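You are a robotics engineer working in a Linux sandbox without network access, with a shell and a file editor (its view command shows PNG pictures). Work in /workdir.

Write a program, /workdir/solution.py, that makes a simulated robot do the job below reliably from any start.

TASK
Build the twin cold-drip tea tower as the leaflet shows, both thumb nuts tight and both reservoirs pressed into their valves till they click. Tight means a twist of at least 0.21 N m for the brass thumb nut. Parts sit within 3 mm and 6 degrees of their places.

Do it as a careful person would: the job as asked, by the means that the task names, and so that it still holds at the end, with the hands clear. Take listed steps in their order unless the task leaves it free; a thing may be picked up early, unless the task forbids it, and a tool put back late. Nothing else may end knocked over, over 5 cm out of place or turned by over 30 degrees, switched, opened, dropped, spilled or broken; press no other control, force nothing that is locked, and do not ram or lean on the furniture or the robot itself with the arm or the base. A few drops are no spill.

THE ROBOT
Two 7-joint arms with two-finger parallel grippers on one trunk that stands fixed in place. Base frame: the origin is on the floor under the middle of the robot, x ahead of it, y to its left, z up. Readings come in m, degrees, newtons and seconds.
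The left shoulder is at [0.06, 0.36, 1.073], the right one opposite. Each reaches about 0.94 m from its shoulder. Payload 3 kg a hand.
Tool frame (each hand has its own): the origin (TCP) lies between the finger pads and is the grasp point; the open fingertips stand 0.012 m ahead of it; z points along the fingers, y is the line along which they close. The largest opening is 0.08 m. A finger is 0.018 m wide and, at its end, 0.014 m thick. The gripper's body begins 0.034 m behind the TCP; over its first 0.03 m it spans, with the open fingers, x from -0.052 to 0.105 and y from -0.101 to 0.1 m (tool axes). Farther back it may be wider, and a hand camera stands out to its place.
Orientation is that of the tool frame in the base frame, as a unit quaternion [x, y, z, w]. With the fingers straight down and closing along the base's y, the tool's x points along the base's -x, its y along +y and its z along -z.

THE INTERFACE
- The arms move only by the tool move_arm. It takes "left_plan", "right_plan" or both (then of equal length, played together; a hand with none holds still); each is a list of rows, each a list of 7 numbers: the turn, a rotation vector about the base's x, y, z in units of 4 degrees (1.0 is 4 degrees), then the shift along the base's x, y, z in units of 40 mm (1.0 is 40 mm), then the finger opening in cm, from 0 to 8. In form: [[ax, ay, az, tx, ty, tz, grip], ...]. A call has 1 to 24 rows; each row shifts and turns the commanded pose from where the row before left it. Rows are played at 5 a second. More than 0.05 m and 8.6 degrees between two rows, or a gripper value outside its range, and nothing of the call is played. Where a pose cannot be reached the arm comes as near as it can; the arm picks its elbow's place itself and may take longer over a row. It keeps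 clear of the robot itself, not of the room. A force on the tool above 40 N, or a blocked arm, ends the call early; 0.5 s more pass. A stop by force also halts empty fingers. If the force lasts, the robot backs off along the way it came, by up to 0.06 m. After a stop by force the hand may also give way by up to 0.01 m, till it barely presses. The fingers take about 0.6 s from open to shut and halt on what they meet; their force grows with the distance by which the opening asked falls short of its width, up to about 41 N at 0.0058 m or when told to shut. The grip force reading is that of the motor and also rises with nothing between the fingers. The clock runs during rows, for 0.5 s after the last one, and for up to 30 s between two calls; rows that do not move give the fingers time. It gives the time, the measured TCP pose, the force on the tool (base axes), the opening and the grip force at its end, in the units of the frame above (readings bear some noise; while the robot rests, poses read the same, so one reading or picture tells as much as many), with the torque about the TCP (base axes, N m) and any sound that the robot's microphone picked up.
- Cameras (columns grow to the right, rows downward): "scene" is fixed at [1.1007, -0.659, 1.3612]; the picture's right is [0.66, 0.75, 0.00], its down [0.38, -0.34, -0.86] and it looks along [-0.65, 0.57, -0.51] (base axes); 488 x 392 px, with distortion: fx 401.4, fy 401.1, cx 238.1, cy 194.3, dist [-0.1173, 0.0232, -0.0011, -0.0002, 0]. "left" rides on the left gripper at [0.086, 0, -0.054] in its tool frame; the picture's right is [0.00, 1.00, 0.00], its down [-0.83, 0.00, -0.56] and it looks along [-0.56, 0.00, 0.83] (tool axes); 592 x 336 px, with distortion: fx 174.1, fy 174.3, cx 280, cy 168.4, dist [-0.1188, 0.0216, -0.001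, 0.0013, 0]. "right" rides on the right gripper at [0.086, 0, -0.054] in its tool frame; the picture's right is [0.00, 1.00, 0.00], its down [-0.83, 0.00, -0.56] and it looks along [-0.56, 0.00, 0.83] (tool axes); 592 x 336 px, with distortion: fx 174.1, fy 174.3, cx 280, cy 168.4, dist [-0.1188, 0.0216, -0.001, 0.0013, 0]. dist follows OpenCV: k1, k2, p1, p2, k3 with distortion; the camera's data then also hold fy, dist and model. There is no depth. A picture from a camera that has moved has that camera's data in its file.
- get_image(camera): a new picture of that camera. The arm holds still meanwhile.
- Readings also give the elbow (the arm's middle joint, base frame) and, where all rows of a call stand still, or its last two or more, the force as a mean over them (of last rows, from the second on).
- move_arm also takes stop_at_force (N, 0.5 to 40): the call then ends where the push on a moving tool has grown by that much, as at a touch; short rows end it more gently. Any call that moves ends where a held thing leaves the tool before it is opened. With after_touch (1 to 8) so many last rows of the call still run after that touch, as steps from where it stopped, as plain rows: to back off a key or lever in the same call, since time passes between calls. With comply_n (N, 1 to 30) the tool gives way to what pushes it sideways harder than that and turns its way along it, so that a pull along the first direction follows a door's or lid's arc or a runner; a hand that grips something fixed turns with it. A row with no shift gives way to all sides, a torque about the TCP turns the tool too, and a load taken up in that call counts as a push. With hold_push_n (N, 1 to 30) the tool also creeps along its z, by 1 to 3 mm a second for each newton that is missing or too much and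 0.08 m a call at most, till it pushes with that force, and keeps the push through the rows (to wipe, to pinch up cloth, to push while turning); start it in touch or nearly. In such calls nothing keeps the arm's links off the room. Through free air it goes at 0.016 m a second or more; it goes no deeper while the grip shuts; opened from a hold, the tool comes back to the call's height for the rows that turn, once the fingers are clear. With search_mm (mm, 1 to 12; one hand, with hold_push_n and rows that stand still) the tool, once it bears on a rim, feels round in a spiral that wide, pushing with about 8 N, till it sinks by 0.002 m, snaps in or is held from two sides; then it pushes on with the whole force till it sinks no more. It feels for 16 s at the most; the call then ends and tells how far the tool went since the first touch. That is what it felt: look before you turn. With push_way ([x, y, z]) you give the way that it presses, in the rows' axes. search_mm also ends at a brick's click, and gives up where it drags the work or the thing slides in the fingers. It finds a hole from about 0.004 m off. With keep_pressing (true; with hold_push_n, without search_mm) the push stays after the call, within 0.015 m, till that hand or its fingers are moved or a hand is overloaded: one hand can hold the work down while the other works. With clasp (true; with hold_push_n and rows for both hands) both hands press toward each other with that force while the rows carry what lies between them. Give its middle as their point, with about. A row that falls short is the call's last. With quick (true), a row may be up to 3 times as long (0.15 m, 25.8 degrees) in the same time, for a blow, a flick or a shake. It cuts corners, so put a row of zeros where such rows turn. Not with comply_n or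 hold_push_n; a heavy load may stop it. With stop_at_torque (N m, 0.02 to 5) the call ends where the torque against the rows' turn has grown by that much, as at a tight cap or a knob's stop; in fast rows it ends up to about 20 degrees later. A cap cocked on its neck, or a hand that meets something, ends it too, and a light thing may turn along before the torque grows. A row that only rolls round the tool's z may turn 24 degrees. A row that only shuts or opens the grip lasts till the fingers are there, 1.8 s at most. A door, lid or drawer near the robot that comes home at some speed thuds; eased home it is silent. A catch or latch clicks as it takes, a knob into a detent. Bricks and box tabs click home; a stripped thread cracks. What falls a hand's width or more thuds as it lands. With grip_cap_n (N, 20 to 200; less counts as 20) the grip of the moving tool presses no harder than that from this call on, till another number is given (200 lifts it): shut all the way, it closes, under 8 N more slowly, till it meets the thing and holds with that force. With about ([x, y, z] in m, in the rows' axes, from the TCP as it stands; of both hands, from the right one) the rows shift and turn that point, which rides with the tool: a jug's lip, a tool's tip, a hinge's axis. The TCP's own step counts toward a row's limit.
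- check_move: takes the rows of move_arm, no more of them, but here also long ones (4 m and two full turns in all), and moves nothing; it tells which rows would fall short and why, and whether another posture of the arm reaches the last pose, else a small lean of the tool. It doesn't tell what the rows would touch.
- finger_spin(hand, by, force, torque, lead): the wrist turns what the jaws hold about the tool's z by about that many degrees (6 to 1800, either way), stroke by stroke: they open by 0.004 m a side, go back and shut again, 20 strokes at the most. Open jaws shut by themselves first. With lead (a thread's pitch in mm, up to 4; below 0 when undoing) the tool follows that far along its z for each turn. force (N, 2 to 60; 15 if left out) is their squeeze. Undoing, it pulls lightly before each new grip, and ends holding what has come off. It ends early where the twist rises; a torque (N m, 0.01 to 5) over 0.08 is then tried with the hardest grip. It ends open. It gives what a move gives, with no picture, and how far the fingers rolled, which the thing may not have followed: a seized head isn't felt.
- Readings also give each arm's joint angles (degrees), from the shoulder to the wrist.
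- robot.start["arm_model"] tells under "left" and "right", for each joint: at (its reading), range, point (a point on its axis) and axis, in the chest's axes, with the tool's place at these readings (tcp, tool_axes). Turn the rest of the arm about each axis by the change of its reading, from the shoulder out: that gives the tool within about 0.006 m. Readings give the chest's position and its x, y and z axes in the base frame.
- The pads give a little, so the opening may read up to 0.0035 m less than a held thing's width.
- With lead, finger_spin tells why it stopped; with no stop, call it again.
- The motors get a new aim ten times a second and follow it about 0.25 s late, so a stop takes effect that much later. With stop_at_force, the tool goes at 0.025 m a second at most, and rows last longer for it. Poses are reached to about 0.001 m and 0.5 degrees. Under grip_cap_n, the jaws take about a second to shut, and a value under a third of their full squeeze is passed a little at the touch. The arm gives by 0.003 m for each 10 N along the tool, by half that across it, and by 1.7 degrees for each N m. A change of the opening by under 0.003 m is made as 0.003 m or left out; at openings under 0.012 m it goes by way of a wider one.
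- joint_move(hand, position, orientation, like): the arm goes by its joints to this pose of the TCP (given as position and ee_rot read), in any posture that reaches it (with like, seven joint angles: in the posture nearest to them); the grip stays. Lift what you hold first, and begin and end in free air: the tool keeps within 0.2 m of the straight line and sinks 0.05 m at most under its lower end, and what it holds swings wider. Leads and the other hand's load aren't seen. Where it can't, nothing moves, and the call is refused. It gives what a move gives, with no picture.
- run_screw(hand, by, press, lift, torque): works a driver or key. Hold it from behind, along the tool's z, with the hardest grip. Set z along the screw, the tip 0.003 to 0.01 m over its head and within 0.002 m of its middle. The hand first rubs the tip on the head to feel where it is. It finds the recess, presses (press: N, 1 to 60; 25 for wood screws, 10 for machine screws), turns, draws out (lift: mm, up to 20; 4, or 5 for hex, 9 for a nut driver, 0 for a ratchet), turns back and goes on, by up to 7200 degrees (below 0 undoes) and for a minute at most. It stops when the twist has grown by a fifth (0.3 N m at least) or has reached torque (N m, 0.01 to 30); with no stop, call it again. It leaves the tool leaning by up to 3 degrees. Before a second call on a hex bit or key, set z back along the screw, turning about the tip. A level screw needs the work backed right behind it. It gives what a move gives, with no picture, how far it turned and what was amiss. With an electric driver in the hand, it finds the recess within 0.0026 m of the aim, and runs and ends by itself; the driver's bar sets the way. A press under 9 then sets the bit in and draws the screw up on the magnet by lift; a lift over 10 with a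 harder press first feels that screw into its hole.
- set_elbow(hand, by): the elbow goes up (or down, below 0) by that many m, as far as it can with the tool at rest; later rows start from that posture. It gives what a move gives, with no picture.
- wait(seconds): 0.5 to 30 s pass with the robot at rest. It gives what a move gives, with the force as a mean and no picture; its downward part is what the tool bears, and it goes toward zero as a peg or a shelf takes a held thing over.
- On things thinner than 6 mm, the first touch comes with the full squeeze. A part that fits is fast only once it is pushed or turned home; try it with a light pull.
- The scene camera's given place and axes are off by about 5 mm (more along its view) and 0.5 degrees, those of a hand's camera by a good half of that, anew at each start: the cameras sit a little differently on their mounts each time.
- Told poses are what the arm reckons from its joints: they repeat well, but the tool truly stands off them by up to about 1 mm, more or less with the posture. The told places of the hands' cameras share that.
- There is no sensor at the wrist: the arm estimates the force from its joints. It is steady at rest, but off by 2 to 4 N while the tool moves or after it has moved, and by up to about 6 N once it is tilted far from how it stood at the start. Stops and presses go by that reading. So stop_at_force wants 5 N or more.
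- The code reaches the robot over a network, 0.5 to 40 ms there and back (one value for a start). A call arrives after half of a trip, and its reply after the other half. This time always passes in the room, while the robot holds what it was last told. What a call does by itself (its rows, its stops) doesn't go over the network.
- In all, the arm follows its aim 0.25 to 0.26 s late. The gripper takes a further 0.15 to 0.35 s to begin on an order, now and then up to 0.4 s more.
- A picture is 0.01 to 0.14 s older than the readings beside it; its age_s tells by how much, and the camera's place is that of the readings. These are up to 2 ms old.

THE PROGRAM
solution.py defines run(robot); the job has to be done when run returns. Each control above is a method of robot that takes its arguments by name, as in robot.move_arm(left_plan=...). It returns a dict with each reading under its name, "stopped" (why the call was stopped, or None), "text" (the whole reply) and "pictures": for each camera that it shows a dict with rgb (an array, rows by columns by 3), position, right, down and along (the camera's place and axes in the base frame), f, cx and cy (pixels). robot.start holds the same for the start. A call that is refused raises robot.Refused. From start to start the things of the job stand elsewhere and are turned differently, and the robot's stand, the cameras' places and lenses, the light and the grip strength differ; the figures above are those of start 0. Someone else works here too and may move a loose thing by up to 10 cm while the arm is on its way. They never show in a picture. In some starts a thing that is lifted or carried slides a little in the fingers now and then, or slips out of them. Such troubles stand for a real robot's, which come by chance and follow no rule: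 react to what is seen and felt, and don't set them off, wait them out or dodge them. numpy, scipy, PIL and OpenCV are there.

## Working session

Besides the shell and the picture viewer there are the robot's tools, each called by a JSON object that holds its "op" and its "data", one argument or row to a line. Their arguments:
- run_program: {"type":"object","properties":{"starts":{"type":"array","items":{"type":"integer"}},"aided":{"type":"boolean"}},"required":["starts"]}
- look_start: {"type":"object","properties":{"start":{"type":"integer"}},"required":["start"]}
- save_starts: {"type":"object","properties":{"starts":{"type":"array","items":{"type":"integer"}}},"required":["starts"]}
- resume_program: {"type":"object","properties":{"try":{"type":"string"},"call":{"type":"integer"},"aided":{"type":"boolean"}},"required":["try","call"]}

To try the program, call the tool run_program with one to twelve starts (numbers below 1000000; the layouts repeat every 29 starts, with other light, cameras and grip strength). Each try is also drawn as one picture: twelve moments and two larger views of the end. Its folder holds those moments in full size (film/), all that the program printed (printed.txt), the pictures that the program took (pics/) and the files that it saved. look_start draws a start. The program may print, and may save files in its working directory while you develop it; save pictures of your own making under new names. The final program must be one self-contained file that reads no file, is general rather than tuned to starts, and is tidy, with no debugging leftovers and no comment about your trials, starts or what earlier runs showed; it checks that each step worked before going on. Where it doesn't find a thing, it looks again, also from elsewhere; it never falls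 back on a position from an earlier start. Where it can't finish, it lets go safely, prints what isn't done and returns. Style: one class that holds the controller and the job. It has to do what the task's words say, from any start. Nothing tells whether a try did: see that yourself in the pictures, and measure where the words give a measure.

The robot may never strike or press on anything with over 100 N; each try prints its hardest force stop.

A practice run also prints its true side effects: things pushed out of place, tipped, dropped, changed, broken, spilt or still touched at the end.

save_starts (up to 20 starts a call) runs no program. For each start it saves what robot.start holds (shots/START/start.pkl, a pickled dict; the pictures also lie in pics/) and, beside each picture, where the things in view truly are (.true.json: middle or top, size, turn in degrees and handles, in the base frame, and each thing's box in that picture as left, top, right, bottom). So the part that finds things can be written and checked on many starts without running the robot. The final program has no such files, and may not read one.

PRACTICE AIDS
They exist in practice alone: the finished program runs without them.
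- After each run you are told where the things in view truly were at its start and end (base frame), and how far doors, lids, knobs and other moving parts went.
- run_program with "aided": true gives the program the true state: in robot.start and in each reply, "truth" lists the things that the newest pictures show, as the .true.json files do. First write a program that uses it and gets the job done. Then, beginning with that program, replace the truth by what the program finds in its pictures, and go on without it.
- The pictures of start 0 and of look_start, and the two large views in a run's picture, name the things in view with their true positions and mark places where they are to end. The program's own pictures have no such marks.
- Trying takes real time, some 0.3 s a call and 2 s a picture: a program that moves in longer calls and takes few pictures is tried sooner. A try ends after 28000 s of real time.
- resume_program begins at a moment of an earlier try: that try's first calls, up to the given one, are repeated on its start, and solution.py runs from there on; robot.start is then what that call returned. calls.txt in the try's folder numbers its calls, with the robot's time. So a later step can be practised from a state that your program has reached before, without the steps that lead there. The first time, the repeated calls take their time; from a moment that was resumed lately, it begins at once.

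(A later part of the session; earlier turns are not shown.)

```bash
cd /workdir; cat src/c_see.py
```

```text
    # ------------------------------------------------------------------ pictures

    def make_view(self, hand, picture, gap):
        """A picture with the pose that the tool had, which the camera's data give without noise."""
        u, _, vt = np.linalg.svd(np.c_[picture["right"], picture["down"], picture["along"]])
        axes = u @ vt @ CAMERA_AXES.T
        view = Record(hand=hand, R=axes, p=np.array(picture["position"]) - axes @ CAMERA_PLACE,
                      image=np.asarray(picture["rgb"], np.float32), shares=None, load=[], dist=picture["dist"],
                      lens=(picture["f"], picture.get("fy", picture["f"]), picture["cx"], picture["cy"]))
        view.free = np.zeros(view.image.shape[:2], np.uint8)
        view.free[3:-3, 3:-3] = 1
        mount = self.arms[hand].mount
        boxes = [((-0.034, 0.034), (y, y + 0.052), (-0.05, -0.033)) for y in (-0.104, -0.052, 0, 0.052)]
        for side in (-1, 1):
            boxes.append(((-0.01, 0.01), side * (gap / 2 + np.array([0, 0.016])), (-0.008, 0.0135)))
            boxes.append(((-0.012, 0.012), side * (gap / 2 + np.array([0.004, 0.029])), (-0.036, -0.006)))
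        for box in boxes:
            corners = np.array(np.meshgrid(*box)).reshape(3, -1).T
            pixels = self.pixels(view, (corners - mount.p) @ mount.R)
            hull = cv2.convexHull(np.round(pixels).astype(np.int32))
            cv2.fillConvexPoly(view.free, hull, 0)
        view.free = cv2.erode(view.free, np.ones((3, 3), np.uint8))
        return view

    def camera(self, view):
        mount = self.arms[view.hand].mount
        return Record(p=view.p + view.R @ mount.p, R=view.R @ mount.R)

    @staticmethod
    def pixels(view, rays):
        """Where points given in the camera's axes lie in the picture."""
        depth = np.maximum(rays[..., 2], np.hypot(rays[..., 0], rays[..., 1]) / 3 + 1e-6)
        x, y = rays[..., 0] / depth, rays[..., 1] / depth
        k1, k2, p1, p2, k3 = view.dist
        r2 = x * x + y * y
        k = 1 + r2 * (k1 + r2 * (k2 + r2 * k3))
        return np.stack([view.lens[0] * (x * k + 2 * p1 * x * y + p2 * (r2 + 2 * x * x)) + view.lens[2],
                         view.lens[1] * (y * k + p1 * (r2 + 2 * y * y) + 2 * p2 * x * y) + view.lens[3]], -1)

    def project(self, view, points):
        camera = self.camera(view)
        return self.pixels(view, (points - camera.p) @ camera.R)

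    @staticmethod
    def sample(image, pixels, how=cv2.INTER_LINEAR):
        return cv2.remap(image, np.atleast_3d(pixels).reshape(len(pixels), -1, 2).astype(np.float32), None, how)

    def colour_shares(self, view):
        """For each named colour, how likely each pixel is to have it."""
        if view.shares is None:
            logs = np.log(cv2.GaussianBlur(view.image, (0, 0), 0.6) + 8)
            features = np.dstack([logs[..., 1], logs[..., 0] - logs[..., 1], logs[..., 2] - logs[..., 1]])
            on_table = self.project(view, np.mgrid[0.27:0.95:0.01, -0.26:0.3:0.01, TABLE:TABLE + 1].T.reshape(-1, 3))
            seen = self.sample(features, on_table)[self.sample(view.free, on_table, cv2.INTER_NEAREST) > 0]
            table = np.median(seen, 0)
            for _ in range(3):
                table = np.median(seen[np.argsort((np.abs(seen - table) / [5, 1, 1.5]).max(1))[:len(seen) // 2]], 0)
            likely = {name: np.exp(-0.5 * (((features - table - np.float32(mean)) / np.float32(spread)) ** 2).sum(2))
                      for name, (mean, spread) in COLOURS.items()}
            total = sum(likely.values()) + 0.02
            view.shares = {name: (value / total).astype(np.float16) for name, value in likely.items()}
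        return view.shares

    # ------------------------------------------------------------------ finding parts

    def candidates(self, kind, views, count, solids=(), known=()):
        """The known poses and the places on the table whose colours fit this kind best, as (score, pose)."""
        model, step = KINDS[kind], 0.002
        grid = np.moveaxis(np.mgrid[0.16:1.02:step, -0.34:0.48:step].astype(np.float32), 0, -1)
        layers = {}
        for probe in model.probes:
            if (probe.colours, probe.z) in layers:
                continue
            points = np.dstack([grid, np.full(grid.shape[:2], model.top + probe.z, np.float32)])
            total, weights = 0.0, 1e-3
            for view in views:
                pixels, eye = self.project(view, points), self.camera(view).p
                share = sum(self.colour_shares(view)[name].astype(np.float32) for name in probe.colours.split())
                steep = (eye[2] - points[..., 2]) / np.linalg.norm(points - eye, axis=2)
                weight = self.sample(view.free, pixels, cv2.INTER_NEAREST) * steep ** 3
                total, weights = total + weight * self.sample(share, pixels), weights + weight
            layers[probe.colours, probe.z] = (total / weights).astype(np.float32)
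        best, best_yaw = np.zeros(grid.shape[:2]), np.zeros(grid.shape[:2])
        for yaw in getattr(model, "yaws", [0]):
            score = 1.0
            for probe in model.probes:
                cells = np.round(probe.points @ placed(UP, yaw).R[:2, :2].T / step).astype(int)
                size = np.abs(cells).max(0)
                kernel = np.zeros(2 * size + 1, np.float32)
                np.add.at(kernel, tuple((cells + size).T), 1 / len(cells))
                share = cv2.filter2D(layers[probe.colours, probe.z], -1, kernel, borderType=cv2.BORDER_CONSTANT)
                score = score * np.clip(share if probe.wanted else 1 - share, 0.02, 1)
            best_yaw[score > best] = yaw
            best = np.maximum(best, score)
        if solids:
            best[distances(np.dstack([grid, np.zeros(best.shape)]), solids).min(2) < 0.004] = 0
        found = [(1.5 * best[np.linalg.norm(grid - pose.p[:2], axis=2) < 0.006].max(initial=0), pose) for pose in known]
        for _ in range(count):
            cell = np.unravel_index(best.argmax(), best.shape)
            pose = placed([*grid[cell], model.top], best_yaw[cell])
            found.append((best[cell], pose))
            along = np.abs((grid - grid[cell]) @ pose.R[:2, :2]) - (0.1 if kind == "shelf" else 0, 0)
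            best[np.hypot(np.maximum(along[..., 0], 0), along[..., 1]) < (0.018 if kind == "spacer" else 0.03)] = 0
        return found

    # ------------------------------------------------------------------ fitting outlines

    @staticmethod
    def outline_points(outline, eye):
        """Points on an outline as seen from eye, with their tangents, outward normals and element numbers."""
        rows = []
        for number, element in enumerate(outline):
            sight = eye - element.at
            if element.form == "dots":
                points, along, outward = element.points, element.along, element.outward
            elif element.form == "line":
                span = element.b - element.a
                count = int(np.clip(80 * np.linalg.norm(span) / np.linalg.norm(sight - element.a - span / 2), 4, 70))
                points = element.a + np.outer((np.arange(count) + 0.5) / count, span)
                along, outward = np.tile(span, (count, 1)), np.tile(element.a + element.b, (count, 1))
            elif element.form == "ring":
                count = int(np.clip(550 * element.r / np.linalg.norm(sight), 10, 120))
                angles = np.arange(count) * 2 * np.pi / count
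                outward = np.c_[np.cos(angles), np.sin(angles), 0 * angles]
                near = outward @ sight > element.r
                outward = outward[{"all": near | ~near, "near": near, "far": ~near}[element.half]]
                points, along = element.r * outward, np.cross(UP, outward)
            else:
                away = np.hypot(*sight[:2])
                if away < 1.5 * element.r:
                    continue
                count = int(np.clip(87 * (np.arctan2(away, sight[2] - element.height) - np.arctan2(away, sight[2])), 1, 50))
                angles = np.arctan2(sight[1], sight[0]) + np.repeat([-1, 1], count) * np.arccos(element.r / away)
                outward = np.c_[np.cos(angles), np.sin(angles), 0 * angles]
                heights = (np.arange(count) + 0.5) / count * element.height
                points, along = element.r * outward + np.outer(np.tile(heights, 2), UP), np.tile(UP, (2 * count, 1))
            rows.append(np.c_[points + element.at, along, outward, np.full(len(points), number)])
        rows = np.vstack(rows)
        return rows[:, :3], rows[:, 3:6], rows[:, 6:9], rows[:, 9].astype(int)

    def visible_outline(self, view, outline, pose, solids):
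        """The outline's points in the part's frame that this view shows, with their normals in the picture."""
        eye = self.camera(view).p
        local, along, outward, number = self.outline_points(outline, (eye - pose.p) @ pose.R)
        points = local @ pose.R.T + pose.p
        pixels = self.project(view, points)
        normal = (self.project(view, points + 1e-4 * along @ pose.R.T) - pixels)[:, ::-1] * (1, -1)
        normal /= np.linalg.norm(normal, axis=1)[:, None] + 1e-12
        normal *= np.sign(((self.project(view, points + 1e-4 * outward @ pose.R.T) - pixels) * normal).sum(1))[:, None]
        seen = self.sample(view.free, pixels, cv2.INTER_NEAREST)[:, 0] > 0
        rays = points[:, None] + (eye - points)[:, None] * np.linspace(0.03, 0.9, 60)[:, None]
        for columns, margin in ((solids, -0.0015), (view.load, 0.0015)):
            if columns and seen.any():
                seen[seen] = distances(rays[seen], columns, True).min((1, 2)) > margin
        shade = np.array([element.shade for element in outline])[number]
        return Record(view=view, local=local[seen], normal=normal[seen], number=number[seen], shade=shade[seen])

    def contrast(self, track, pixels, offsets):
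        """The colour step across each outline point, moved along its normal by each of the offsets."""
        along = track.normal[:, None, ::-1] * (0.8, -0.8)
        spots = pixels[:, None] + offsets[:, None] * track.normal[:, None]
        step = sum(sign * self.sample(track.view.image, spots - sign * 0.5 * track.normal[:, None] + k * along,
                                      cv2.INTER_CUBIC) for sign in (1, -1) for k in (-1, 0, 1)) / 3
        return np.linalg.norm(step, axis=2) * (track.shade[:, None] * step.sum(2) >= 0)

    def nearest_edges(self, track, pixels, reach):
        """How far along its normal each point's edge lies, in pixels, and how strong that edge is."""
        offsets = np.arange(-reach - 0.5, reach + 0.51, 0.25)
        step = self.contrast(track, pixels, offsets)
        peaks = (step[:, 1:-1] >= step[:, :-2]) & (step[:, 1:-1] > step[:, 2:])
        worth = peaks * np.sqrt(step[:, 1:-1]) * np.exp(-0.5 * (offsets[1:-1] / reach) ** 2)
        best, rows = worth.argmax(1) + 1, np.arange(len(step))
        a, b, c = (step[rows, best + k] for k in (-1, 0, 1))
        return offsets[best] + np.clip(0.125 * (a - c) / np.minimum(a - 2 * b + c, -1e-6), -0.125, 0.125), b * peaks.any(1)

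    def best_shift(self, tracks, pose, search):
        """Of these shifts of the part, the one that lays its outline on the strongest edges."""
        score, turns = np.zeros(len(search)), Rotation.from_rotvec(search[:, 3:]).as_matrix()
        for track in tracks:
            points = np.einsum("hij,pj->phi", turns, track.local @ pose.R.T, optimize=True) + search[:, :3] + pose.p
            pixels = self.project(track.view, points)
            across, down = (self.sample(cv2.Sobel(track.view.image, -1, *order, scale=0.125), pixels)
                            for order in ((1, 0), (0, 1)))
            step = across * np.float32(track.normal[:, :1, None]) + down * np.float32(track.normal[:, 1:, None])
            step = np.linalg.norm(step, axis=2) * (track.shade[:, None] * step.sum(2) <= 0)
            score += (step / (step + 9) * self.sample(track.view.free, pixels, cv2.INTER_NEAREST)).sum(0)
        return search[score.argmax()]

    def fit(self, outline, views, guess, spread, solids=(), search=None, calibrate=None):
        """Fits an outline to the views. spread is how far the pose may be off the guess (3 shifts, 3 turns).

        search holds shifts to try first. With calibrate (six such spreads) the camera mounts are fitted too.
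        The result's quality is the share of the visible outline that lies on an edge.
        """
        pose = Record(p=guess.p.copy(), R=guess.R.copy(), quality=0.0, support=0, shown=0,
                      growth=np.zeros(len(outline)))
        hands = sorted({view.hand for view in views}) if calibrate else []
        spreads = np.r_[spread, np.tile(calibrate or [], len(hands))].reshape(-1, 6) * np.repeat([1, np.pi / 180], 3)
        spreads = np.r_[spreads.ravel(), [0.1 if element.form == "dots" else 0.4 for element in outline]]
        state = np.zeros(len(spreads))
        for stage, reach in enumerate((5, 4, 3, 2, 1.5, 1.5) if calibrate else (2.5, 2, 1.5, 1.25, 1.25)):
            if stage in (0, 2):
                tracks = [self.visible_outline(view, outline, pose, solids) for view in views]
                tracks = [track for track in tracks if len(track.local) > 3]
                if not tracks:
                    return pose
            if stage == 0 and search is not None:
                state[:6] = self.best_shift(tracks, pose, search)
                pose.p, pose.R = pose.p + state[:3], turn(state[3:6]) @ pose.R
            rows, errors, strengths = [], [], []
            for track in tracks:
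                view, points = track.view, track.local @ pose.R.T + pose.p
                pixels = self.project(view, points)
                growth = state[-len(outline):][track.number]
                error, strength = self.nearest_edges(track, pixels + growth[:, None] * track.normal, reach)
                slope = ((self.project(view, points[:, None] + 1e-5 * np.eye(3)) - pixels[:, None])
                         * track.normal[:, None]).sum(2) / 1e-5
                blocks = [slope, np.cross(points - pose.p, slope)]
                for hand in hands:
                    blocks += [-(hand == view.hand) * block @ view.R
                               for block in (slope, np.cross(points - self.camera(view).p, slope))]
                rows.append(np.hstack(blocks + [np.eye(len(outline))[track.number]]))
                errors.append(error)
                strengths.append(strength)
            rows, errors, strengths = np.vstack(rows), np.concatenate(errors), np.concatenate(strengths)
            change = np.zeros(len(state))
            for _ in range(4):
                left = errors - rows @ change
                weights = strengths ** 2 / (strengths ** 2 + 80) / (1 + (left / (0.35 * reach)) ** 2) ** 2 / 0.7 ** 2
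                information = rows.T @ (weights[:, None] * rows) + np.diag(spreads ** -2.0)
                change = np.linalg.solve(information, rows.T @ (weights * errors) - state / spreads ** 2)
            state += change
            pose.p, pose.R = pose.p + change[:3], turn(change[3:6]) @ pose.R
            for k, hand in enumerate(hands, 1):
                mount = self.arms[hand].mount
                mount.p, mount.R = mount.p + change[6 * k:6 * k + 3], turn(change[6 * k + 3:6 * k + 6]) @ mount.R
        on_edge = (np.abs(left) < 0.5) & (strengths > 5)
        pose.quality, pose.support, pose.shown = on_edge.mean(), int(on_edge.sum()), len(on_edge)
        pose.growth = state[-len(outline):]
        return pose

    def imprint(self, view, outline, pose):
        """The edges that the picture really shows of a part, as an outline by which to know it again."""
        track = self.visible_outline(view, outline, pose, ())
        points, growth = track.local @ pose.R.T + pose.p, pose.growth[track.number]
        pixels, axes = self.project(view, points), self.camera(view).R[:, :2]
        error, strength = self.nearest_edges(track, pixels + growth[:, None] * track.normal, 1.25)
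        outward, along = track.normal @ axes.T, track.normal[:, ::-1] * (1, -1) @ axes.T
        scale = ((self.project(view, points + 1e-5 * outward) - pixels) * track.normal).sum(1) / 1e-5
        points += outward * ((growth + error) / scale)[:, None] - pose.p
        points, along, outward = (rows[strength > 4] @ pose.R for rows in (points, along, outward))
        return [Record(form="dots", at=np.zeros(3), points=points, along=along, outward=outward, shade=0)]
```

```bash
cd /workdir; cat src/d_job.py
```

```text
    # ------------------------------------------------------------------ surveying

    def sweep(self):
        """Pictures of the whole table from both hands; each new sweep looks from a little elsewhere."""
        for arm in self.arms.values():
            self.rise(arm, max(1.08, self.travel_height(arm, arm.angles)))
            if abs(arm.angles[0]) > 30 or arm.side * arm.p[1] < 0.1:
                self.park(arm)
        level, views = np.zeros(3), []
        height = max(1.06, self.travel_height(self.arms["left"], level))
        ahead, apart = ((0.0, 0.165), (0.04, 0.19), (-0.03, 0.15))[self.sweeps % 3]
        self.sweeps += 1
        for x in (0.34, 0.45, 0.56, 0.67, 0.77):
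            plans = {}
            for hand, arm in self.arms.items():
                arm.opening, arm.parked = 0.08, False
                place = (x + ahead, apart * arm.side - 0.005, height)
                plans[hand] = self.rows(arm, self.within_reach(arm, place, level), level)
            self.check(self.play(plans, 3))
            views += [self.look(arm) for arm in self.arms.values()]
        return views

    def calibrate(self, views):
        """Finds the tower's base, and from views all round it, how each camera really sits on its hand."""
        model = KINDS["base"]
        self.tower = self.candidates("base", views, 1)[0][1]
        for hand, arm in self.arms.items():
            own = [view for view in views if view.hand == hand]
            arm.mount = Record(p=CAMERA_PLACE.copy(), R=CAMERA_AXES.copy())
            for yaw, tilt, back in ((45, -15, 0.05), (90, 0, 0.04), (135, 25, -0.09), (180, 0, 0.09)):
                yaw = -arm.side * yaw
                place = np.r_[self.tower.p[:2], 1.08] - back * placed(UP, yaw).R[:, 0]
                self.travel(arm, place, np.array([yaw, tilt, 0.0]))
                own.append(self.look(arm))
            pose = self.fit(model.outline[:4], own, self.tower, [0.02, 0.02, 0.0005, 0.05, 0.05, 5],
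                            search=shifts(0.012, 0.012, 0, 0.002), calibrate=[0.002] * 3 + [0.2] * 3)
            pose = self.fit(model.outline, own, pose, [0.02, 0.02, 0.0007, 0.1, 0.1, 5],
                            calibrate=[0.003] * 3 + [0.35] * 3)
            if pose.quality < 0.55:
                raise Setback("the tower's base was not found")
            self.tower = placed([*pose.p[:2], BASE_TOP], heading(pose))

    def locate(self, kind, views, guess, reach, solids=()):
        """Fits a part that stands near guess."""
        search = shifts(reach, reach, 0, 0.002 if kind == "shelf" else 0.001)
        spread = [0.01, 0.01, 0.001, 0.1, 0.1, 0.1]
        if kind == "shelf":
            lying = TABLE + KINDS[kind].solids[0][2]
            search = np.vstack([search + np.eye(6)[2] * (top - guess.p[2]) for top in (KINDS[kind].top, lying)])
            spread = [0.01, 0.01, 0.01, 0.1, 0.1, 3]
        return self.fit(KINDS[kind].outline, views, guess, spread, solids, search)

    def nearest_views(self, views, point, count):
        showing = [view for view in views
                   if self.sample(view.free, self.project(view, point[None]), cv2.INTER_NEAREST).all()]
        return sorted(showing, key=lambda view: np.linalg.norm(
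            self.camera(view).p - 0.08 * view.R[:, 0] - point))[:count]

    def survey(self):
        """Finds the tower and all parts that are still to be fitted."""
        views = self.sweep()
        if self.leaflet is None:
            self.calibrate(views)
            guess = self.candidates("leaflet", views, 1)[0][1]
            self.leaflet = self.fit(KINDS["leaflet"].outline, views, guess, [0.05, 0.01, 0.001, 0.5, 0.1, 3],
                                    search=shifts(0.02, 0.01, 0, 0.002))
        else:
            self.find_tower(views, [pose for _, pose in self.candidates("base", views, 3)])
        for view in views:
            self.hide_tower(view)
        self.loose = [part for kind in dict.fromkeys(seat.kind for seat in self.seats if not seat.filled)
                      for part in self.find_parts(kind, views)]
        if self.work_area is None:
            self.work_area = cv2.convexHull(np.float32([part.pose.p[:2] + (x, 0) for part in self.loose for x in (0, 0.2)]))
            self.note_holders()

    def hide_tower(self, view):
        """Leaves the parts already on the tower out of a picture."""
        around = np.arange(16) * np.pi / 8
        for seat in self.seats:
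            for x, y, c, s, hx, hy, radius, *heights, _ in self.solids_of(seat.kind, self.seat_pose(seat)) * seat.filled:
                rim = np.sign(np.cos(around + 0.1)) * hx + 1j * np.sign(np.sin(around + 0.1)) * hy
                rim = x + 1j * y + (c + 1j * s) * (rim + radius * np.exp(1j * around))
                points = np.vstack([np.c_[rim.real, rim.imag, np.full(16, z)] for z in heights])
                cv2.fillConvexPoly(view.free, cv2.convexHull(np.round(self.project(view, points)).astype(np.int32)), 0)

    def find_parts(self, kind, views):
        """As many parts of this kind as are still needed: those that fit best in colour and outline."""
        taken = [column(self.tower.p, 1, 0, (0.135, 0.055), heading(self.tower)),
                 column(self.leaflet.p + self.leaflet.R[:, 1] * 0.2, 1, 0, (1, 0.2), heading(self.leaflet))]
        known = [part for part in self.loose if part.kind == kind]
        scored = []
        for colour, guess in self.candidates(kind, views, 6, taken, [part.pose for part in known]):
            pose = self.locate(kind, self.nearest_views(views, guess.p, 4), guess, 0.008)
            misses = sum(name == kind and np.linalg.norm(place - pose.p) < 0.01 for name, place in self.misses)
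            scored.append((colour * pose.quality ** 2 / 2 ** misses, placed(pose.p, heading(pose))))
        parts = []
        for _, pose in sorted(scored, key=lambda pair: -pair[0]):
            if all(np.hypot(*(pose.p - other.pose.p)[:2]) > 0.015 for other in parts):
                detours = sum(part.detours for part in known if np.linalg.norm(part.pose.p - pose.p) < 0.01)
                parts.append(Record(kind=kind, pose=pose, detours=detours, weighed=-1))
        return parts[:sum(seat.kind == kind and not seat.filled for seat in self.seats)]

    def note_holders(self):
        """Notes the blocks in which the valves and brew glasses stand, the reservoirs' rings and the shelves' rests."""
        places = {kind: [part.pose.p for part in self.loose if part.kind == kind] for kind in KINDS}
        self.holes = [Record(p=place - KINDS[kind].solids[0][2] * UP, radius=KINDS[kind].solids[1][0])
                      for kind in IN_HOLDERS for place in places[kind]]
        self.holders = [column(place, 0.757, 0.031) for place in places["reservoir"]]
        self.holders += [column(part.pose.p, 0.752, 0, (0.09, 0.05), heading(part.pose))
                         for part in self.loose if part.kind == "shelf" and part.pose.p[2] > 0.761]
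        for glass in places["brew glass"]:
            valve = min(places["valve"], key=lambda place: abs(np.hypot(*(place - glass)[:2]) - 0.09))
            yaw = np.degrees(np.arctan2(*(valve - glass)[1::-1]))
            self.holders.append(column((valve + glass) / 2, 0.777, 0, (0.0725, 0.025), yaw))

    # ------------------------------------------------------------------ taking and setting down

    def lower(self, arm, height, step, force=6):
        """Goes straight down (or up) to this height; tells whether a touch ended the move early."""
        stopped = self.play({arm.hand: self.rows(arm, [*arm.p[:2], height], step=step)}, stop_at_force=force)
        self.check(stopped and "force on the tool" not in stopped and stopped)
        return bool(stopped)

    def is_there(self, part, view, solids):
        """False where the picture shows the part's place well, and the part is not in it."""
        pose = self.fit(KINDS[part.kind].outline, [view], part.pose, [0.001] * 3 + [0.1, 0.1, 0.3], solids)
        return pose.shown < 25 or pose.quality > 0.3

    def approach(self, plan, solids):
        """Looks at the part from close by and brings the open fingers down around it."""
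        arm, part, views = plan.arm, plan.part, []
        yaw = plan.take_yaw - heading(part.pose)
        arm.opening = plan.grasp.opening
        position, angles = self.tool_pose(part.kind, part.pose, plan.grasp, plan.take_yaw, True)
        for lift, reach in ((0.14, 0.01), (0.04, 0.004)):
            place = self.within_reach(arm, position + lift * UP, angles)
            if views:
                self.go(arm, place, angles, 0.025, 3)
            else:
                self.travel(arm, place, angles)
            views.append(self.look(arm))
            pose = self.locate(part.kind, views, part.pose, reach, solids)
            found = Record(kind=part.kind, pose=placed(pose.p, heading(pose)))
            if pose.quality < 0.3 or not self.is_there(found, views[-1], solids):
                self.misses.append((part.kind, part.pose.p))
                raise Setback(f"the {part.kind} is not where it was")
            self.check_neighbours(part, views[-1])
            part.pose = found.pose
            position, angles = self.tool_pose(part.kind, part.pose, plan.grasp, heading(pose) + yaw, True)
        self.go(arm, position + 0.03 * UP, angles)
        if self.lower(arm, position[2], 0.005) and arm.p[2] > position[2] + 0.003:
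            raise Setback(f"the fingers met something on their way to the {part.kind}")
        if not self.is_there(part, self.look(arm), solids):
            raise Setback(f"the {part.kind} is not between the fingers")

    def check_neighbours(self, part, view):
        """Makes sure that nothing nearby has been moved, since it might now stand in the hand's way."""

    def take(self, plan):
        """Grips a loose part and lifts it clear of its place."""
        arm, part, model = plan.arm, plan.part, KINDS[plan.part.kind]
        self.approach(plan, self.tower_solids() + self.loose_solids(part))
        width = self.set_fingers(arm, 0)
        if abs(width - model.width) > 0.004:
            self.set_fingers(arm, plan.grasp.opening)
            self.misses.append((part.kind, part.pose.p))
            raise Setback(f"the fingers closed on {width * 1000:.0f} mm instead of a {part.kind}")
        view = self.look(arm)
        grip = Record(p=(part.pose.p - view.p) @ view.R * (1, 0, 1), R=view.R.T @ placed(UP, arm.angles[0]).R)
        spread = [0.002, 0.002, 0.002, 2, 1, 1] if part.kind == "shelf" else [0.0007, 0.001, 0.0005, 0.2, 0.2, 0.2]
        grip = self.fit(model.outline, [self.in_tool(view)], grip, spread)
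        arm.held = Record(kind=part.kind, part=part, yaw=plan.take_yaw, grip=grip,
                          imprint=self.imprint(self.in_tool(view), model.outline, grip))
        self.loose = [other for other in self.loose if other is not part]
        if self.lower(arm, arm.p[2] + 0.035, 0.005, 15):
            raise Setback(f"the {part.kind} is stuck in its place")
        self.check_hold(arm)

    @staticmethod
    def in_tool(view):
        """The same picture, with the tool's frame for the room's."""
        return Record(**{**vars(view), "p": np.zeros(3), "R": np.eye(3), "load": []})

    def check_hold(self, arm):
        kind = arm.held.kind
        if abs(self.reading[arm.hand + "_grip_width"] - KINDS[kind].width) > 0.004:
            self.loose.append(arm.held.part)
            arm.held = None
            raise Setback(f"the {kind} slipped out of the fingers")

    def check_grip(self, arm, view):
        """Makes sure that the part is still held, and follows it where it has slid between the fingers."""
        self.check_hold(arm)
        held, views, shelf = arm.held, [self.in_tool(view)], arm.held.kind == "shelf"
        outline = KINDS["shelf"].outline if shelf else held.imprint
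        still = self.fit(outline, views, held.grip, [1e-4] * 3 + [0.05] * 3)
        slid = self.fit(outline, views, held.grip, [0.005, 0.002, 0.005, 2, 8, 1] if shelf else
                        [0.005, 0.0002, 0.005, 0.1, 8, 0.1], (), shifts(0.006, 0, 0.01, 0.001, 14))
        if slid.support > (still.support if shelf else 1.15 * still.support + 3):
            held.grip = slid
            view.load = self.solids_of(held.kind, carried(view, slid))

    def holding_pose(self, arm, goal, yaw, lift=0.0):
        """The tool's pose that brings the held part upright to goal, or lift above it, at about this yaw."""
        grip, length = arm.held.grip, KINDS[arm.held.kind].solids[-1][2]
        level = angles_of(grip.R.T, 0)
        angles = np.array([yaw, *level[1:]])
        if arm.held.kind == "shelf":
            angles[0] += (heading(goal) + level[0] - yaw + 90) % 180 - 90
        return goal.p + UP * (lift - length) - attitude(angles) @ (grip.p - grip.R[:, 2] * length), angles

    def insert(self, arm, goal, yaw):
        """Lowers the held part until it rests at goal; where it bears on a rim, it feels for the hole."""
        kind = arm.held.kind
        for _ in range(5):
            home = self.holding_pose(arm, goal, yaw)[0][2]
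            touched = self.lower(arm, max(arm.p[2] - 0.024, home - 0.012), 0.001)
            if not touched and arm.p[2] > home + 0.016:
                touched = self.lower(arm, home + 0.006, 0.004, 8)
            touched = touched or self.lower(arm, home - 0.012, 0.001)
            self.check_hold(arm)
            if not touched:
                raise Setback(f"the {kind} found nothing to rest on")
            if arm.p[2] < home + 0.0035:
                return
            self.play({arm.hand: []}, 2, hold_push_n=7, search_mm=3, push_way=[0, 0, -1])
            self.check_grip(arm, self.look(arm))
            position, angles = self.holding_pose(arm, goal, yaw)
            self.go(arm, [*position[:2], arm.p[2] + 0.001], angles)
        raise Setback(f"the {kind} does not go in")

    def release(self, arm, kind):
        arm.held = None
        self.set_fingers(arm, KINDS[kind].width + 0.01)
        self.go(arm, arm.p + 0.03 * UP, step=0.01)

    def set_down(self, arm, spot, yaw):
        """Sets the held part down on the table or into a holder."""
        part, solids = arm.held.part, KINDS[arm.held.kind].solids
        neck = solids[-1][2] - solids[0][2] if part.kind in IN_HOLDERS else 0.0
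        self.travel(arm, *self.holding_pose(arm, spot, yaw, neck + 0.025))
        self.check_grip(arm, self.look(arm))
        self.go(arm, *self.holding_pose(arm, spot, yaw, neck + 0.006), step=0.01, rest=2)
        self.insert(arm, spot, yaw)
        part.pose = spot
        self.loose.append(part)
        self.release(arm, part.kind)

    # ------------------------------------------------------------------ fitting parts

    def find_tower(self, views, guesses=()):
        """Finds the tower near its last place, or else near one of the guesses."""
        outline = list(KINDS["base"].outline)
        for seat in self.seats:
            if seat.filled:
                top = KINDS[seat.kind].outline[:4 if seat.kind == "shelf" else 1]
                outline += moved(top, seat.x, seat.top - BASE_TOP)
        last, fits = self.tower, []
        for self.tower in (last, *guesses):
            fits.append(self.fit(outline, views, self.tower, [0.01, 0.01, 0.0007, 0.05, 0.05, 2],
                                 self.tower_solids(), shifts(0.008, 0.008, 0, 0.001)))
        self.tower, pose = last, max(fits, key=lambda fit: fit.quality)
        if pose.quality < 0.35:
            raise Setback("the tower is not where it was")
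        self.tower = placed([*pose.p[:2], BASE_TOP], heading(pose))

    def aim(self, seat, views):
        """Where the part will come to rest, measured on the very part or rod that is to guide it."""
        goal, under = self.seat_pose(seat), None
        if seat.guide == "base":
            return goal
        if seat.guide in ("rod", "rods"):
            places = (0.0,) if seat.guide == "rod" else (-ROD_X, ROD_X)
            outline = [element for x in places
                       for element in (flanks(-0.06, -0.002, 0.0039, x), ring(0, 0.003, x, "far"))]
            guess = placed([*goal.p[:2], ROD_TOP], heading(goal))
        else:
            under = [other for other in self.seats
                     if other.filled and other.kind == seat.guide and other.x in (0, seat.x)][-1]
            outline, guess = KINDS[under.kind].outline, self.seat_pose(under)
        lengthy = seat.guide in ("rods", "shelf")
        pose = self.fit(outline, views, guess, [0.002, 0.002, 0.001, 0.1, 0.1, 0.5 if lengthy else 0.01],
                        self.tower_solids([under]))
        offset = (goal.p - guess.p) @ guess.R
        return placed([*(pose.p + pose.R @ (offset * (1, 1, 0)))[:2], seat.top + seat.short], heading(pose))

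    def view_seat(self, arm, seat, angles):
        """Pictures of the seat from places where the held part does not hide it."""
        goal, views = self.seat_pose(seat), []
        height, eye = self.travel_height(arm, angles), attitude(angles) @ CAMERA_PLACE
        drop = height + eye[2] - seat.top + KINDS[seat.kind].solids[-1][2]
        back = 0.02 + drop * np.tan(np.radians(max(0, -angles[1])))
        spots = {"rod": [(0, 0.05), (0, -0.05)],
                 "rods": [(-ROD_X, 0.08), (ROD_X, 0.08), (ROD_X, -0.08), (-ROD_X, -0.08)]}.get(seat.guide, [(0, 0)])
        for along, aside in spots:
            place = goal.p + placed(UP, angles[0]).R @ [along - back - abs(aside) / 3, aside, 0] - eye
            self.travel(arm, self.within_reach(arm, [*place[:2], height], angles), angles)
            views.append(self.look(arm))
            if arm.held:
                self.check_grip(arm, views[-1])
        return views

    def fit_in(self, arm, seat, yaw):
        """Carries the held part to its seat, lowers it home and lets go. Returns where it should now stand."""
        views = self.view_seat(arm, seat, self.holding_pose(arm, self.seat_pose(seat), yaw)[1])
        self.find_tower(views)
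        goal, above = self.aim(seat, views), seat.entry - seat.short
        self.travel(arm, *self.holding_pose(arm, goal, yaw, above + 0.025))
        for lift in (0.006, 0.003):
            views.append(self.look(arm))
            self.check_grip(arm, views[-1])
            goal = self.aim(seat, views)
            self.go(arm, *self.holding_pose(arm, goal, yaw, above + lift), step=0.01, rest=3)
        self.heard = []
        self.insert(arm, goal, yaw)
        seat.filled = True
        if seat.kind == "reservoir":
            self.press(arm, seat)
        self.release(arm, seat.kind)
        self.go(arm, arm.p + 0.03 * UP, rest=3)
        return goal

    def misplaced(self, arm, seat, goal):
        """Looks at the part just fitted. Returns None if it sits in its seat, else the part as a loose one."""
        outline, solids, views = KINDS[seat.kind].outline, self.tower_solids([seat]), [self.look(arm)]
        spread = [0.001, 0.001, 0.001, 0.1, 0.1, 1 if seat.kind == "shelf" else 0.1]
        if self.fit(outline, views, goal, spread, solids).quality > 0.5:
            return None
        views += self.view_seat(arm, seat, arm.angles)
        seated = self.fit(outline, views, goal, spread, solids)
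        pose = self.fit(outline, views, goal, [0.01] * 3 + spread[3:], solids, shifts(0.01, 0.01, 0.01, 0.002))
        if pose.quality > max(0.5, 1.5 * seated.quality) and np.linalg.norm(pose.p - goal.p) > 0.003:
            seat.filled = False
            self.loose.append(Record(kind=seat.kind, pose=placed(pose.p, heading(pose)), detours=0, weighed=-1))
            return self.loose[-1]
        if seated.quality < 0.15:
            seat.filled = False
            raise Setback(f"the {seat.kind} is not in its seat")
        return None

    def press(self, arm, seat):
        """Presses a reservoir into its valve until the click is heard."""
        for force in (30, 36):
            if not seat.fast:
                self.lower(arm, arm.p[2] - 0.02, 0.001, force)
                seat.fast = any("snap" in sound or "click" in sound for sound in self.heard)

    def bears_twist(self, arm):
        """Twists the nut in small steps with the hardest grip; tells whether it bears more than it must."""
        self.set_fingers(arm, 0)
        twists = []
        while len(twists) < 14 and (len(twists) < 3 or np.mean(twists[-3:]) < TWIST):
            self.go(arm, angles=arm.angles - (1.5, 0, 0), rest=1)
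            twists.append(self.reading[arm.hand + "_moment"][2])
        self.set_fingers(arm, KINDS["nut"].width + 0.01)
        return np.mean(twists[-3:]) >= TWIST

    def tighten(self, arm, seat):
        """Runs the nut between the fingers down its thread until it is tight."""
        for _ in range(8):
            height = arm.p[2]
            self.note(self.robot.finger_spin(hand=arm.hand, by=1800, force=25, torque=TWIST, lead=PITCH))
            stopped, arm.opening = self.reading["stopped"], self.reading[arm.hand + "_grip_width"]
            self.resync(arm)
            self.look(arm)
            seat.short = max(0.0, seat.short - height + arm.p[2])
            seat.fast = bool(stopped) and self.bears_twist(arm)
            if seat.fast or arm.p[2] < seat.top - 0.002:
                return

    def fasten(self, seat):
        """Grips a nut from straight above and tightens it, or grips a reservoir again and presses it home."""
        seat.tries += 1
        seat.filled, part = False, Record(kind=seat.kind, pose=self.seat_pose(seat))
        part.pose.p[2] += seat.short
        plan, solids = self.plan([part], [part.pose], grasps=self.grasps(part, False)[:1]), self.tower_solids()
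        seat.filled = True
        if plan.gap < 0:
            raise Setback(f"the {seat.kind} on the tower cannot be reached")
        self.approach(plan, solids)
        if seat.kind == "nut":
            self.tighten(plan.arm, seat)
        else:
            self.set_fingers(plan.arm, 0)
            self.press(plan.arm, seat)
        self.release(plan.arm, seat.kind)

    # ------------------------------------------------------------------ the job

    def next_move(self):
        """Does the next thing that the leaflet asks for. Returns False when nothing is left to do."""
        for seat in self.seats:
            if seat.filled and not seat.fast and seat.tries < 3:
                self.fasten(seat)
                return True
        steps = [seat.step for seat in self.seats if not seat.filled]
        if not steps:
            return False
        seats = [seat for seat in self.seats if seat.step == min(steps) and not seat.filled]
        plan = self.next_plan(seats)
        self.take(plan)
        if plan.spot:
            plan.part.detours += 1
            self.set_down(plan.arm, plan.spot, plan.put_yaw)
            return True
        seat = seats[plan.goal]
        for _ in range(2):
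            part = self.misplaced(plan.arm, seat, self.fit_in(plan.arm, seat, plan.put_yaw))
            if part is None:
                return True
            plan = self.plan([part], [self.seat_pose(seat)])
            if plan.gap < 0:
                break
            self.take(plan)
        raise Setback(f"the {seat.kind} does not stay in its seat")

    def free_hands(self):
        """Puts a held part back where it came from, or at least down on something, and lifts both hands clear."""
        for arm in self.arms.values():
            if arm.held:
                try:
                    self.lower(arm, arm.p[2] + 0.03, 0.005, 15)
                    self.check_hold(arm)
                    self.set_down(arm, arm.held.part.pose, arm.held.yaw)
                except Setback as setback:
                    print(f"While putting it back: {setback}.")
            if arm.held:
                self.lower(arm, TABLE + 0.014, 0.003)
                self.release(arm, arm.held.kind)
            self.rise(arm, self.travel_height(arm, arm.angles))

    def build(self):
        setbacks, surveyed, working = 0, False, True
        while working and setbacks < MAX_SETBACKS:
            try:
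                if not surveyed:
                    self.free_hands()
                    self.survey()
                    surveyed = True
                working = self.next_move()
            except (Setback, self.robot.Refused) as setback:
                print(f"Setback: {setback}.")
                setbacks, surveyed = setbacks + 1, False
                for arm in self.arms.values():
                    self.resync(arm)
        try:
            self.free_hands()
            for arm in self.arms.values():
                self.park(arm)
        except (Setback, self.robot.Refused) as setback:
            print(f"The arms are not parked: {setback}.")
        undone = [f"a {seat.kind} is not {'fastened' if seat.filled else 'fitted'}"
                  for seat in self.seats if not (seat.filled and seat.fast)]
        print(f"Not done: {'; '.join(undone)}." if undone else "The tower is built.")
```

```bash
cd /workdir; cat src/z_dev.py; cat build.py; cat ed.py; cat an.py; cat pr.sh; ls; ls runs
```

```text
import pickle, time, base64, zlib, traceback, sys
np.set_printoptions(precision=2,suppress=True,linewidth=200)
NAMES={'beaker':'glass beaker','shelf':'tower shelf','brew glass':'amber brew glass','filter':'white filter','spacer':'brass spacer','nut':'brass thumb nut','valve':'black drip valve','reservoir':'blue reservoir','lid':'wooden lid'}
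class Proxy:
    def __init__(s,r,n): s.r=r;s.n=n;s.start=r.start;s.Refused=r.Refused;s.calls=[];s.pic=None;s.truth=None
    def __getattr__(s,name):
        f=getattr(s.r,name)
        def g(**k):
            res=f(**k);s.n+=1
            if name=='get_image': s.pic=res['pictures'][k['camera']];s.truth=res.get('truth')
            else:
                s.calls.append((s.n,name,k,{a:b for a,b in res.items() if a not in('pictures','text','truth')}))
                extra=[l for l in res['text'].split('\n') if not l.startswith(('t:','left','right','chest','truth'))]
                if extra and not(len(extra)==1 and res['stopped'] and 'as much as was asked' in res['stopped']): print('   #%d %s:'%(s.n,name),' | '.join(extra)[:400])
            return res
        return g
def ang(R): return Rotation.from_matrix(R).as_rotvec(degrees=True)
def middle(kind,pose): return pose.p-pose.R[:,2]*KINDS[kind].solids[-1][2]/2
class Dev(TeaTower):
    def __init__(s,robot,state=None):
        st=pickle.loads(zlib.decompress(base64.b64decode(state))) if state else None
        s.log=[];s.views={};s.t0=time.time();s.said={}
        robot=Proxy(robot,st['n'] if st else 0)
        super().__init__(robot)if not st else None
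        if st:
            s.robot=robot;s.reading={**st['reading'],**robot.start};s.__dict__.update(st['vars'])
    def snap(s,tag):
        v={k:x for k,x in vars(s).items() if k not in('robot','reading','log','views','t0','survey')}
        pickle.dump(dict(n=s.robot.n,vars=v,reading={k:x for k,x in s.reading.items() if k not in('pictures','truth')},tag=tag),open('state_%03d.pkl'%s.robot.n,'wb'))
    def make_view(s,hand,picture,gap):
        v=super().make_view(hand,picture,gap);v.id=s.robot.n
        s.views[v.id]=(hand,{k:x for k,x in picture.items() if k!='rgb'},gap,s.robot.truth)
        return v
    def look(s,arm):
        p,a=arm.p.copy(),np.array(arm.angles,float);v=super().look(arm)
        s.log.append(dict(what='look',id=v.id,by=sys._getframe(1).f_code.co_name,sent=(p,a),got=(v.p,arm.angles),held=arm.held and pickle.loads(pickle.dumps(arm.held)),elbow=s.reading[arm.hand+'_elbow'],joints=s.reading[arm.hand+'_joint angles'],
            loose=pickle.loads(pickle.dumps(s.loose)),seats=pickle.loads(pickle.dumps(s.seats)),tower=s.tower,mount=pickle.loads(pickle.dumps(arm.mount))))
        for t in s.robot.truth or []:
            kind=[k for k in NAMES if NAMES[k]==t['name']]
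            if not kind or s.work_area is None: continue
            kind=kind[0];known=[middle(kind,p.pose) for p in s.loose if p.kind==kind]+[middle(kind,s.seat_pose(x)) for x in s.seats if x.kind==kind and x.filled]+[middle(kind,carried(v,arm.held.grip)) for _ in [0] if arm.held and arm.held.kind==kind]
            d=min([np.linalg.norm(k-t['centre']) for k in known],default=1)
            key=(kind,*np.round(np.array(t['centre'])*200))
            if (d>0.011 or t['tilt']>4) and key not in s.said and not(kind=='nut' and t['centre'][2]>0.97):
                s.said[key]=1;print('  !TRUTH #%d'%v.id,kind,t['centre'],'tilt',t['tilt'],'off %.0f'%(d*1e3))
        return v
    def check_grip(s,arm,view):
        g=arm.held.grip;super().check_grip(arm,view);h=arm.held;w=carried(view,h.grip);m=middle(h.kind,w)
        T=[t for t in s.robot.truth or [] if t['name']==NAMES[h.kind]]
        t=min(T,key=lambda t:np.linalg.norm(m-t['centre'])) if T else None
        ch=np.linalg.norm(g.p-h.grip.p)>5e-4 or np.linalg.norm(ang(g.R@h.grip.R.T))>1
        print('   %s #%d'%('!SLID' if ch else 'grip',view.id),(h.grip.p*1e3).round(1),'tilt %.1f'%np.degrees(np.arccos(min(1,w.R[2,2]))),'w%.1f'%(1e3*s.reading[arm.hand+'_grip_width']),*(('true-belief',((t['centre']-m)@view.R*1e3).round(1),'tilt',t['tilt']) if t else ()))
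    def fit(s,outline,views,guess,spread,solids=(),search=None,calibrate=None):
        mounts={h:Record(p=a.mount.p.copy(),R=a.mount.R.copy()) for h,a in s.arms.items()}
        r=super().fit(outline,views,guess,spread,solids,search,calibrate)
        by=sys._getframe(1).f_code.co_name
        if by=='locate': by=sys._getframe(2).f_code.co_name+'.locate'
        if not by.startswith(('<list','find_parts.')) and views:
            s.log.append(dict(what='fit',by=by,outline=outline,views=[(v.id,v.p,v.R,v.load) for v in views],guess=Record(p=guess.p,R=guess.R),spread=spread,solids=solids,search=search,calibrate=calibrate,result=r,mounts=mounts))
            print('     %-12s #%d'%(by,views[-1].id),'p',(r.p*1000).round(1),'d',((r.p-guess.p)*1000).round(1),ang(r.R@guess.R.T).round(2),'q%.2f n%d'%(r.quality,r.support))
        return r
    def lower(s,arm,height,step,force=6,**k):
        z=arm.p[2];r=super().lower(arm,height,step,force,**k)
        print('   lower #%d %.1f->%.1f at %.1f %s'%(s.robot.n,z*1e3,height*1e3,s.told_position(arm)[2]*1e3,'TOUCH' if r else ''),'F',s.reading[arm.hand+'_wrist_force'],'M',s.reading[arm.hand+'_moment'],*(['w%.1f'%(1e3*s.reading[arm.hand+'_grip_width'])]))
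        return r
    def set_fingers(s,arm,o,*a,**k):
        w=super().set_fingers(arm,o,*a,**k);print('   fingers %.1f -> %.1f gf %s'%(o*1e3,w*1e3,s.reading[arm.hand+'_grasp_force']));return w
    def survey(s,*a):
        super().survey(*a)
        print('SURVEY #%d tower'%s.robot.n,(s.tower.p*1000).round(1),round(heading(s.tower),2),' '.join('%s(%.0f,%.0f)'%(p.kind[:4],*p.pose.p[:2]*1000) for p in s.loose))
        for h,a in s.arms.items(): print(' mount',h,(a.mount.p-CAMERA_PLACE)*1000,ang(a.mount.R@CAMERA_AXES.T))
    def next_move(s):
        s.snap(('step',))
        if sum(x.filled for x in s.seats)>=STOP: return False
        return super().next_move()
    def approach(s,P,*a):
        g=P.grasp;print('TAKE #%d t%.0f real%.0f'%(s.robot.n,s.reading['t'],time.time()-s.t0),P.part.kind,P.arm.hand,(P.part.pose.p*1000).round(),'tilt',g.tilt,'along %.0f aside %.0f'%(g.along*1e3,g.aside*1e3),'roll',g.roll,'yaws %.0f %.0f'%(P.take_yaw,P.put_yaw),'gap %.1f'%(P.gap*1000),'spot %s'%(P.spot.p*1e3).round() if P.spot else '')
        return super().approach(P,*a)
    def insert(s,arm,goal,yaw):
        print('   home %.1f'%(1e3*s.holding_pose(arm,goal,yaw)[0][2]));return super().insert(arm,goal,yaw)
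    def fit_in(s,arm,seat,yaw):
        s.snap(('fit_in',arm.hand,[i for i,x in enumerate(s.seats) if x is seat][0],yaw));print(' FIT #%d'%s.robot.n,seat.kind,seat.x);return super().fit_in(arm,seat,yaw)
    def free_hands(s):
        s.snap(('setback',));return super().free_hands()
    def bears_twist(s,arm):
        n=len(s.robot.calls);r=super().bears_twist(arm);print('  TWIST',r,[c[3][arm.hand+'_moment'][2] for c in s.robot.calls[n:]]);return r
    def tighten(s,arm,seat):
        if SKIP: seat.fast=True;return
        super().tighten(arm,seat);print('  NUT short %.1f z %.1f'%(seat.short*1e3,arm.p[2]*1e3),seat.fast)
def run(robot):
    d=Dev(robot,STATE)
    try:
        tag=pickle.loads(zlib.decompress(base64.b64decode(STATE)))['tag'] if STATE else ('setback',)
        if 'experiment' in globals(): experiment(d,tag)
        else:
            if tag[0]=='fit_in': d.fit_in(d.arms[tag[1]],d.seats[tag[2]],tag[3])
            if tag[0]!='setback':
                sv=d.survey
                def once(): d.survey=sv
                d.survey=once
            d.build()
    except Exception: traceback.print_exc(file=sys.stdout)
    print('END #%d t%.0f real%.0f'%(d.robot.n,d.reading['t'],time.time()-d.t0),'filled',sum(x.filled for x in d.seats))
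    pickle.dump(dict(log=d.log,views=d.views,calls=d.robot.calls),open('log.pkl','wb'))
import sys,glob,zlib,base64
src=open('/workdir/src/a_head.py').read()+''.join(open(f).read() for f in sorted(glob.glob('/workdir/src/[b-y]_*.py')))
if sys.argv[1:2]==['final']:
    src=src.rstrip()+'\n\n\ndef run(robot):\n    TeaTower(robot).build()\n'
else:
    st=[a for a in sys.argv[1:] if a.endswith('.pkl')];ex=[a for a in sys.argv[1:] if a.endswith('.py')]
    src+='\nSTOP=99;SKIP=0\n'+''.join(a+'\n' for a in sys.argv[1:] if '=' in a)
    src+='\nSTATE=%r\n'%(base64.b64encode(zlib.compress(open(st[0],'rb').read())) if st else None)+open('/workdir/src/z_dev.py').read()+''.join(open(e).read() for e in ex)
compile(src,'s','exec');open('/workdir/solution.py','w').write(src)
A,B,C,D,Z=('/workdir/src/'+n for n in('a_head.py','b_move.py','c_see.py','d_job.py','z_dev.py'))
def sub(f,a,b):
    s=open(f).read();assert s.count(a)==1,(f,a[:70],s.count(a));open(f,'w').write(s.replace(a,b))
def between(f,a,b,new):
    s=open(f).read();i=s.index(a);j=s.index(b,i+1) if b else len(s);open(f,'w').write(s[:i]+new+s[j:])
from off import *
import off,json,os
from vw import mont,hs,vs
class U(pickle.Unpickler):
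    def find_class(s,m,n):
        return getattr(off,n) if m.startswith('<') else super().find_class(m,n)
def rundir(run): return glob.glob(f'/workdir/runs/{run}*')[0]
def load(run):
    L=U(open(rundir(run)+'/log.pkl','rb')).load();L['dir']=rundir(run);L['s']=new();return L
def picfile(L,i):
    if 'files' not in L:
        L['files']={}
        J=[(f,np.array(json.load(open(f))['position'])) for f in sorted(glob.glob(L['dir']+'/pics/*.json')) if not f.endswith('true.json') and not os.path.basename(f).startswith('000')]
        k=0
        for j in sorted(L['views']):
            while np.abs(J[k][1]-L['views'][j][1]['position']).max()>1e-4 or L['views'][j][0] not in J[k][0]: k+=1
            L['files'][j]=J[k][0][:-5]+'.png';k+=1
    return L['files'][i]
def raw(L,i): return cv2.imread(picfile(L,i))
def view(L,i):
    h,p,gap,_=L['views'][i];v=L['s'].make_view(h,{**p,'rgb':raw(L,i)[...,::-1]},gap);v.id=i;return v
def views_of(L,f):
    for h,m in f['mounts'].items(): L['s'].arms[h].mount=Record(p=m.p.copy(),R=m.R.copy())
    V=[]
    for i,p,R,ld in f['views']:
        v=view(L,i);v.p,v.R,v.load=p,R,ld;V.append(v)
    return V
def fits(L,by=None,i=None): return [f for f in L['log'] if f['what']=='fit' and (by is None or f['by'].startswith(by)) and (i is None or f['views'][-1][0]==i)]
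def show(L,f,size=400,only=None):
    V=views_of(L,f)
    return [overlay(L['s'],v,f['outline'],f['result'],f['solids'],size=size) for v in (V if only is None else V[-only:])]
#!/bin/bash
# usage: pr.sh rundir [pattern]
sed -E 's/hardest press of base, trunk or arm so far: [0-9]+ N( \| )?//; s/stops so far: [0-9]+( \| )?//; s/stopped in row [0-9]+ \([a-z]+ hand\): the force on the tool changed by as much as was asked.*//; s/; the commanded pose is now the measured one//' runs/$1*/printed.txt | grep -vE '^   #[0-9]+ [a-z_]+: *$' | grep -E "${2:-.}" | cut -c1-${W:-230}
an.py
build.py
data.py
ed.py
fit0.py
fk.py
lib0.py
off.py
pics
pr.sh
runs
shots
solution.py
src
src_v1
src_v2
src_v3
start0
t_12.py
t_blk.py
t_c2.py
t_cal.py
t_col.py
t_det.py
t_e2.py
t_elb.py
t_fall.py
t_hand.py
t_lay.py
t_leaf.py
t_map.py
t_opt.py
t_plan.py
t_slide.py
truth.py
v
vw.py
003_start1
004_start0
005_start0
006_start0
007_start29
008_start58
009_start0
009_start1
009_start10
009_start11
009_start2
009_start3
009_start4
009_start5
009_start6
009_start7
009_start8
009_start9
010_start12
010_start13
010_start14
010_start15
010_start16
010_start17
010_start18
010_start19
010_start20
011_start21
011_start22
011_start23
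011_start24
011_start25
011_start26
011_start27
011_start28
012_start0
013_start0
014_start0
015_start0
016_start0
017_start0
018_start0
019_start0
020_start0
021_start30
021_start32
021_start36
021_start39
```

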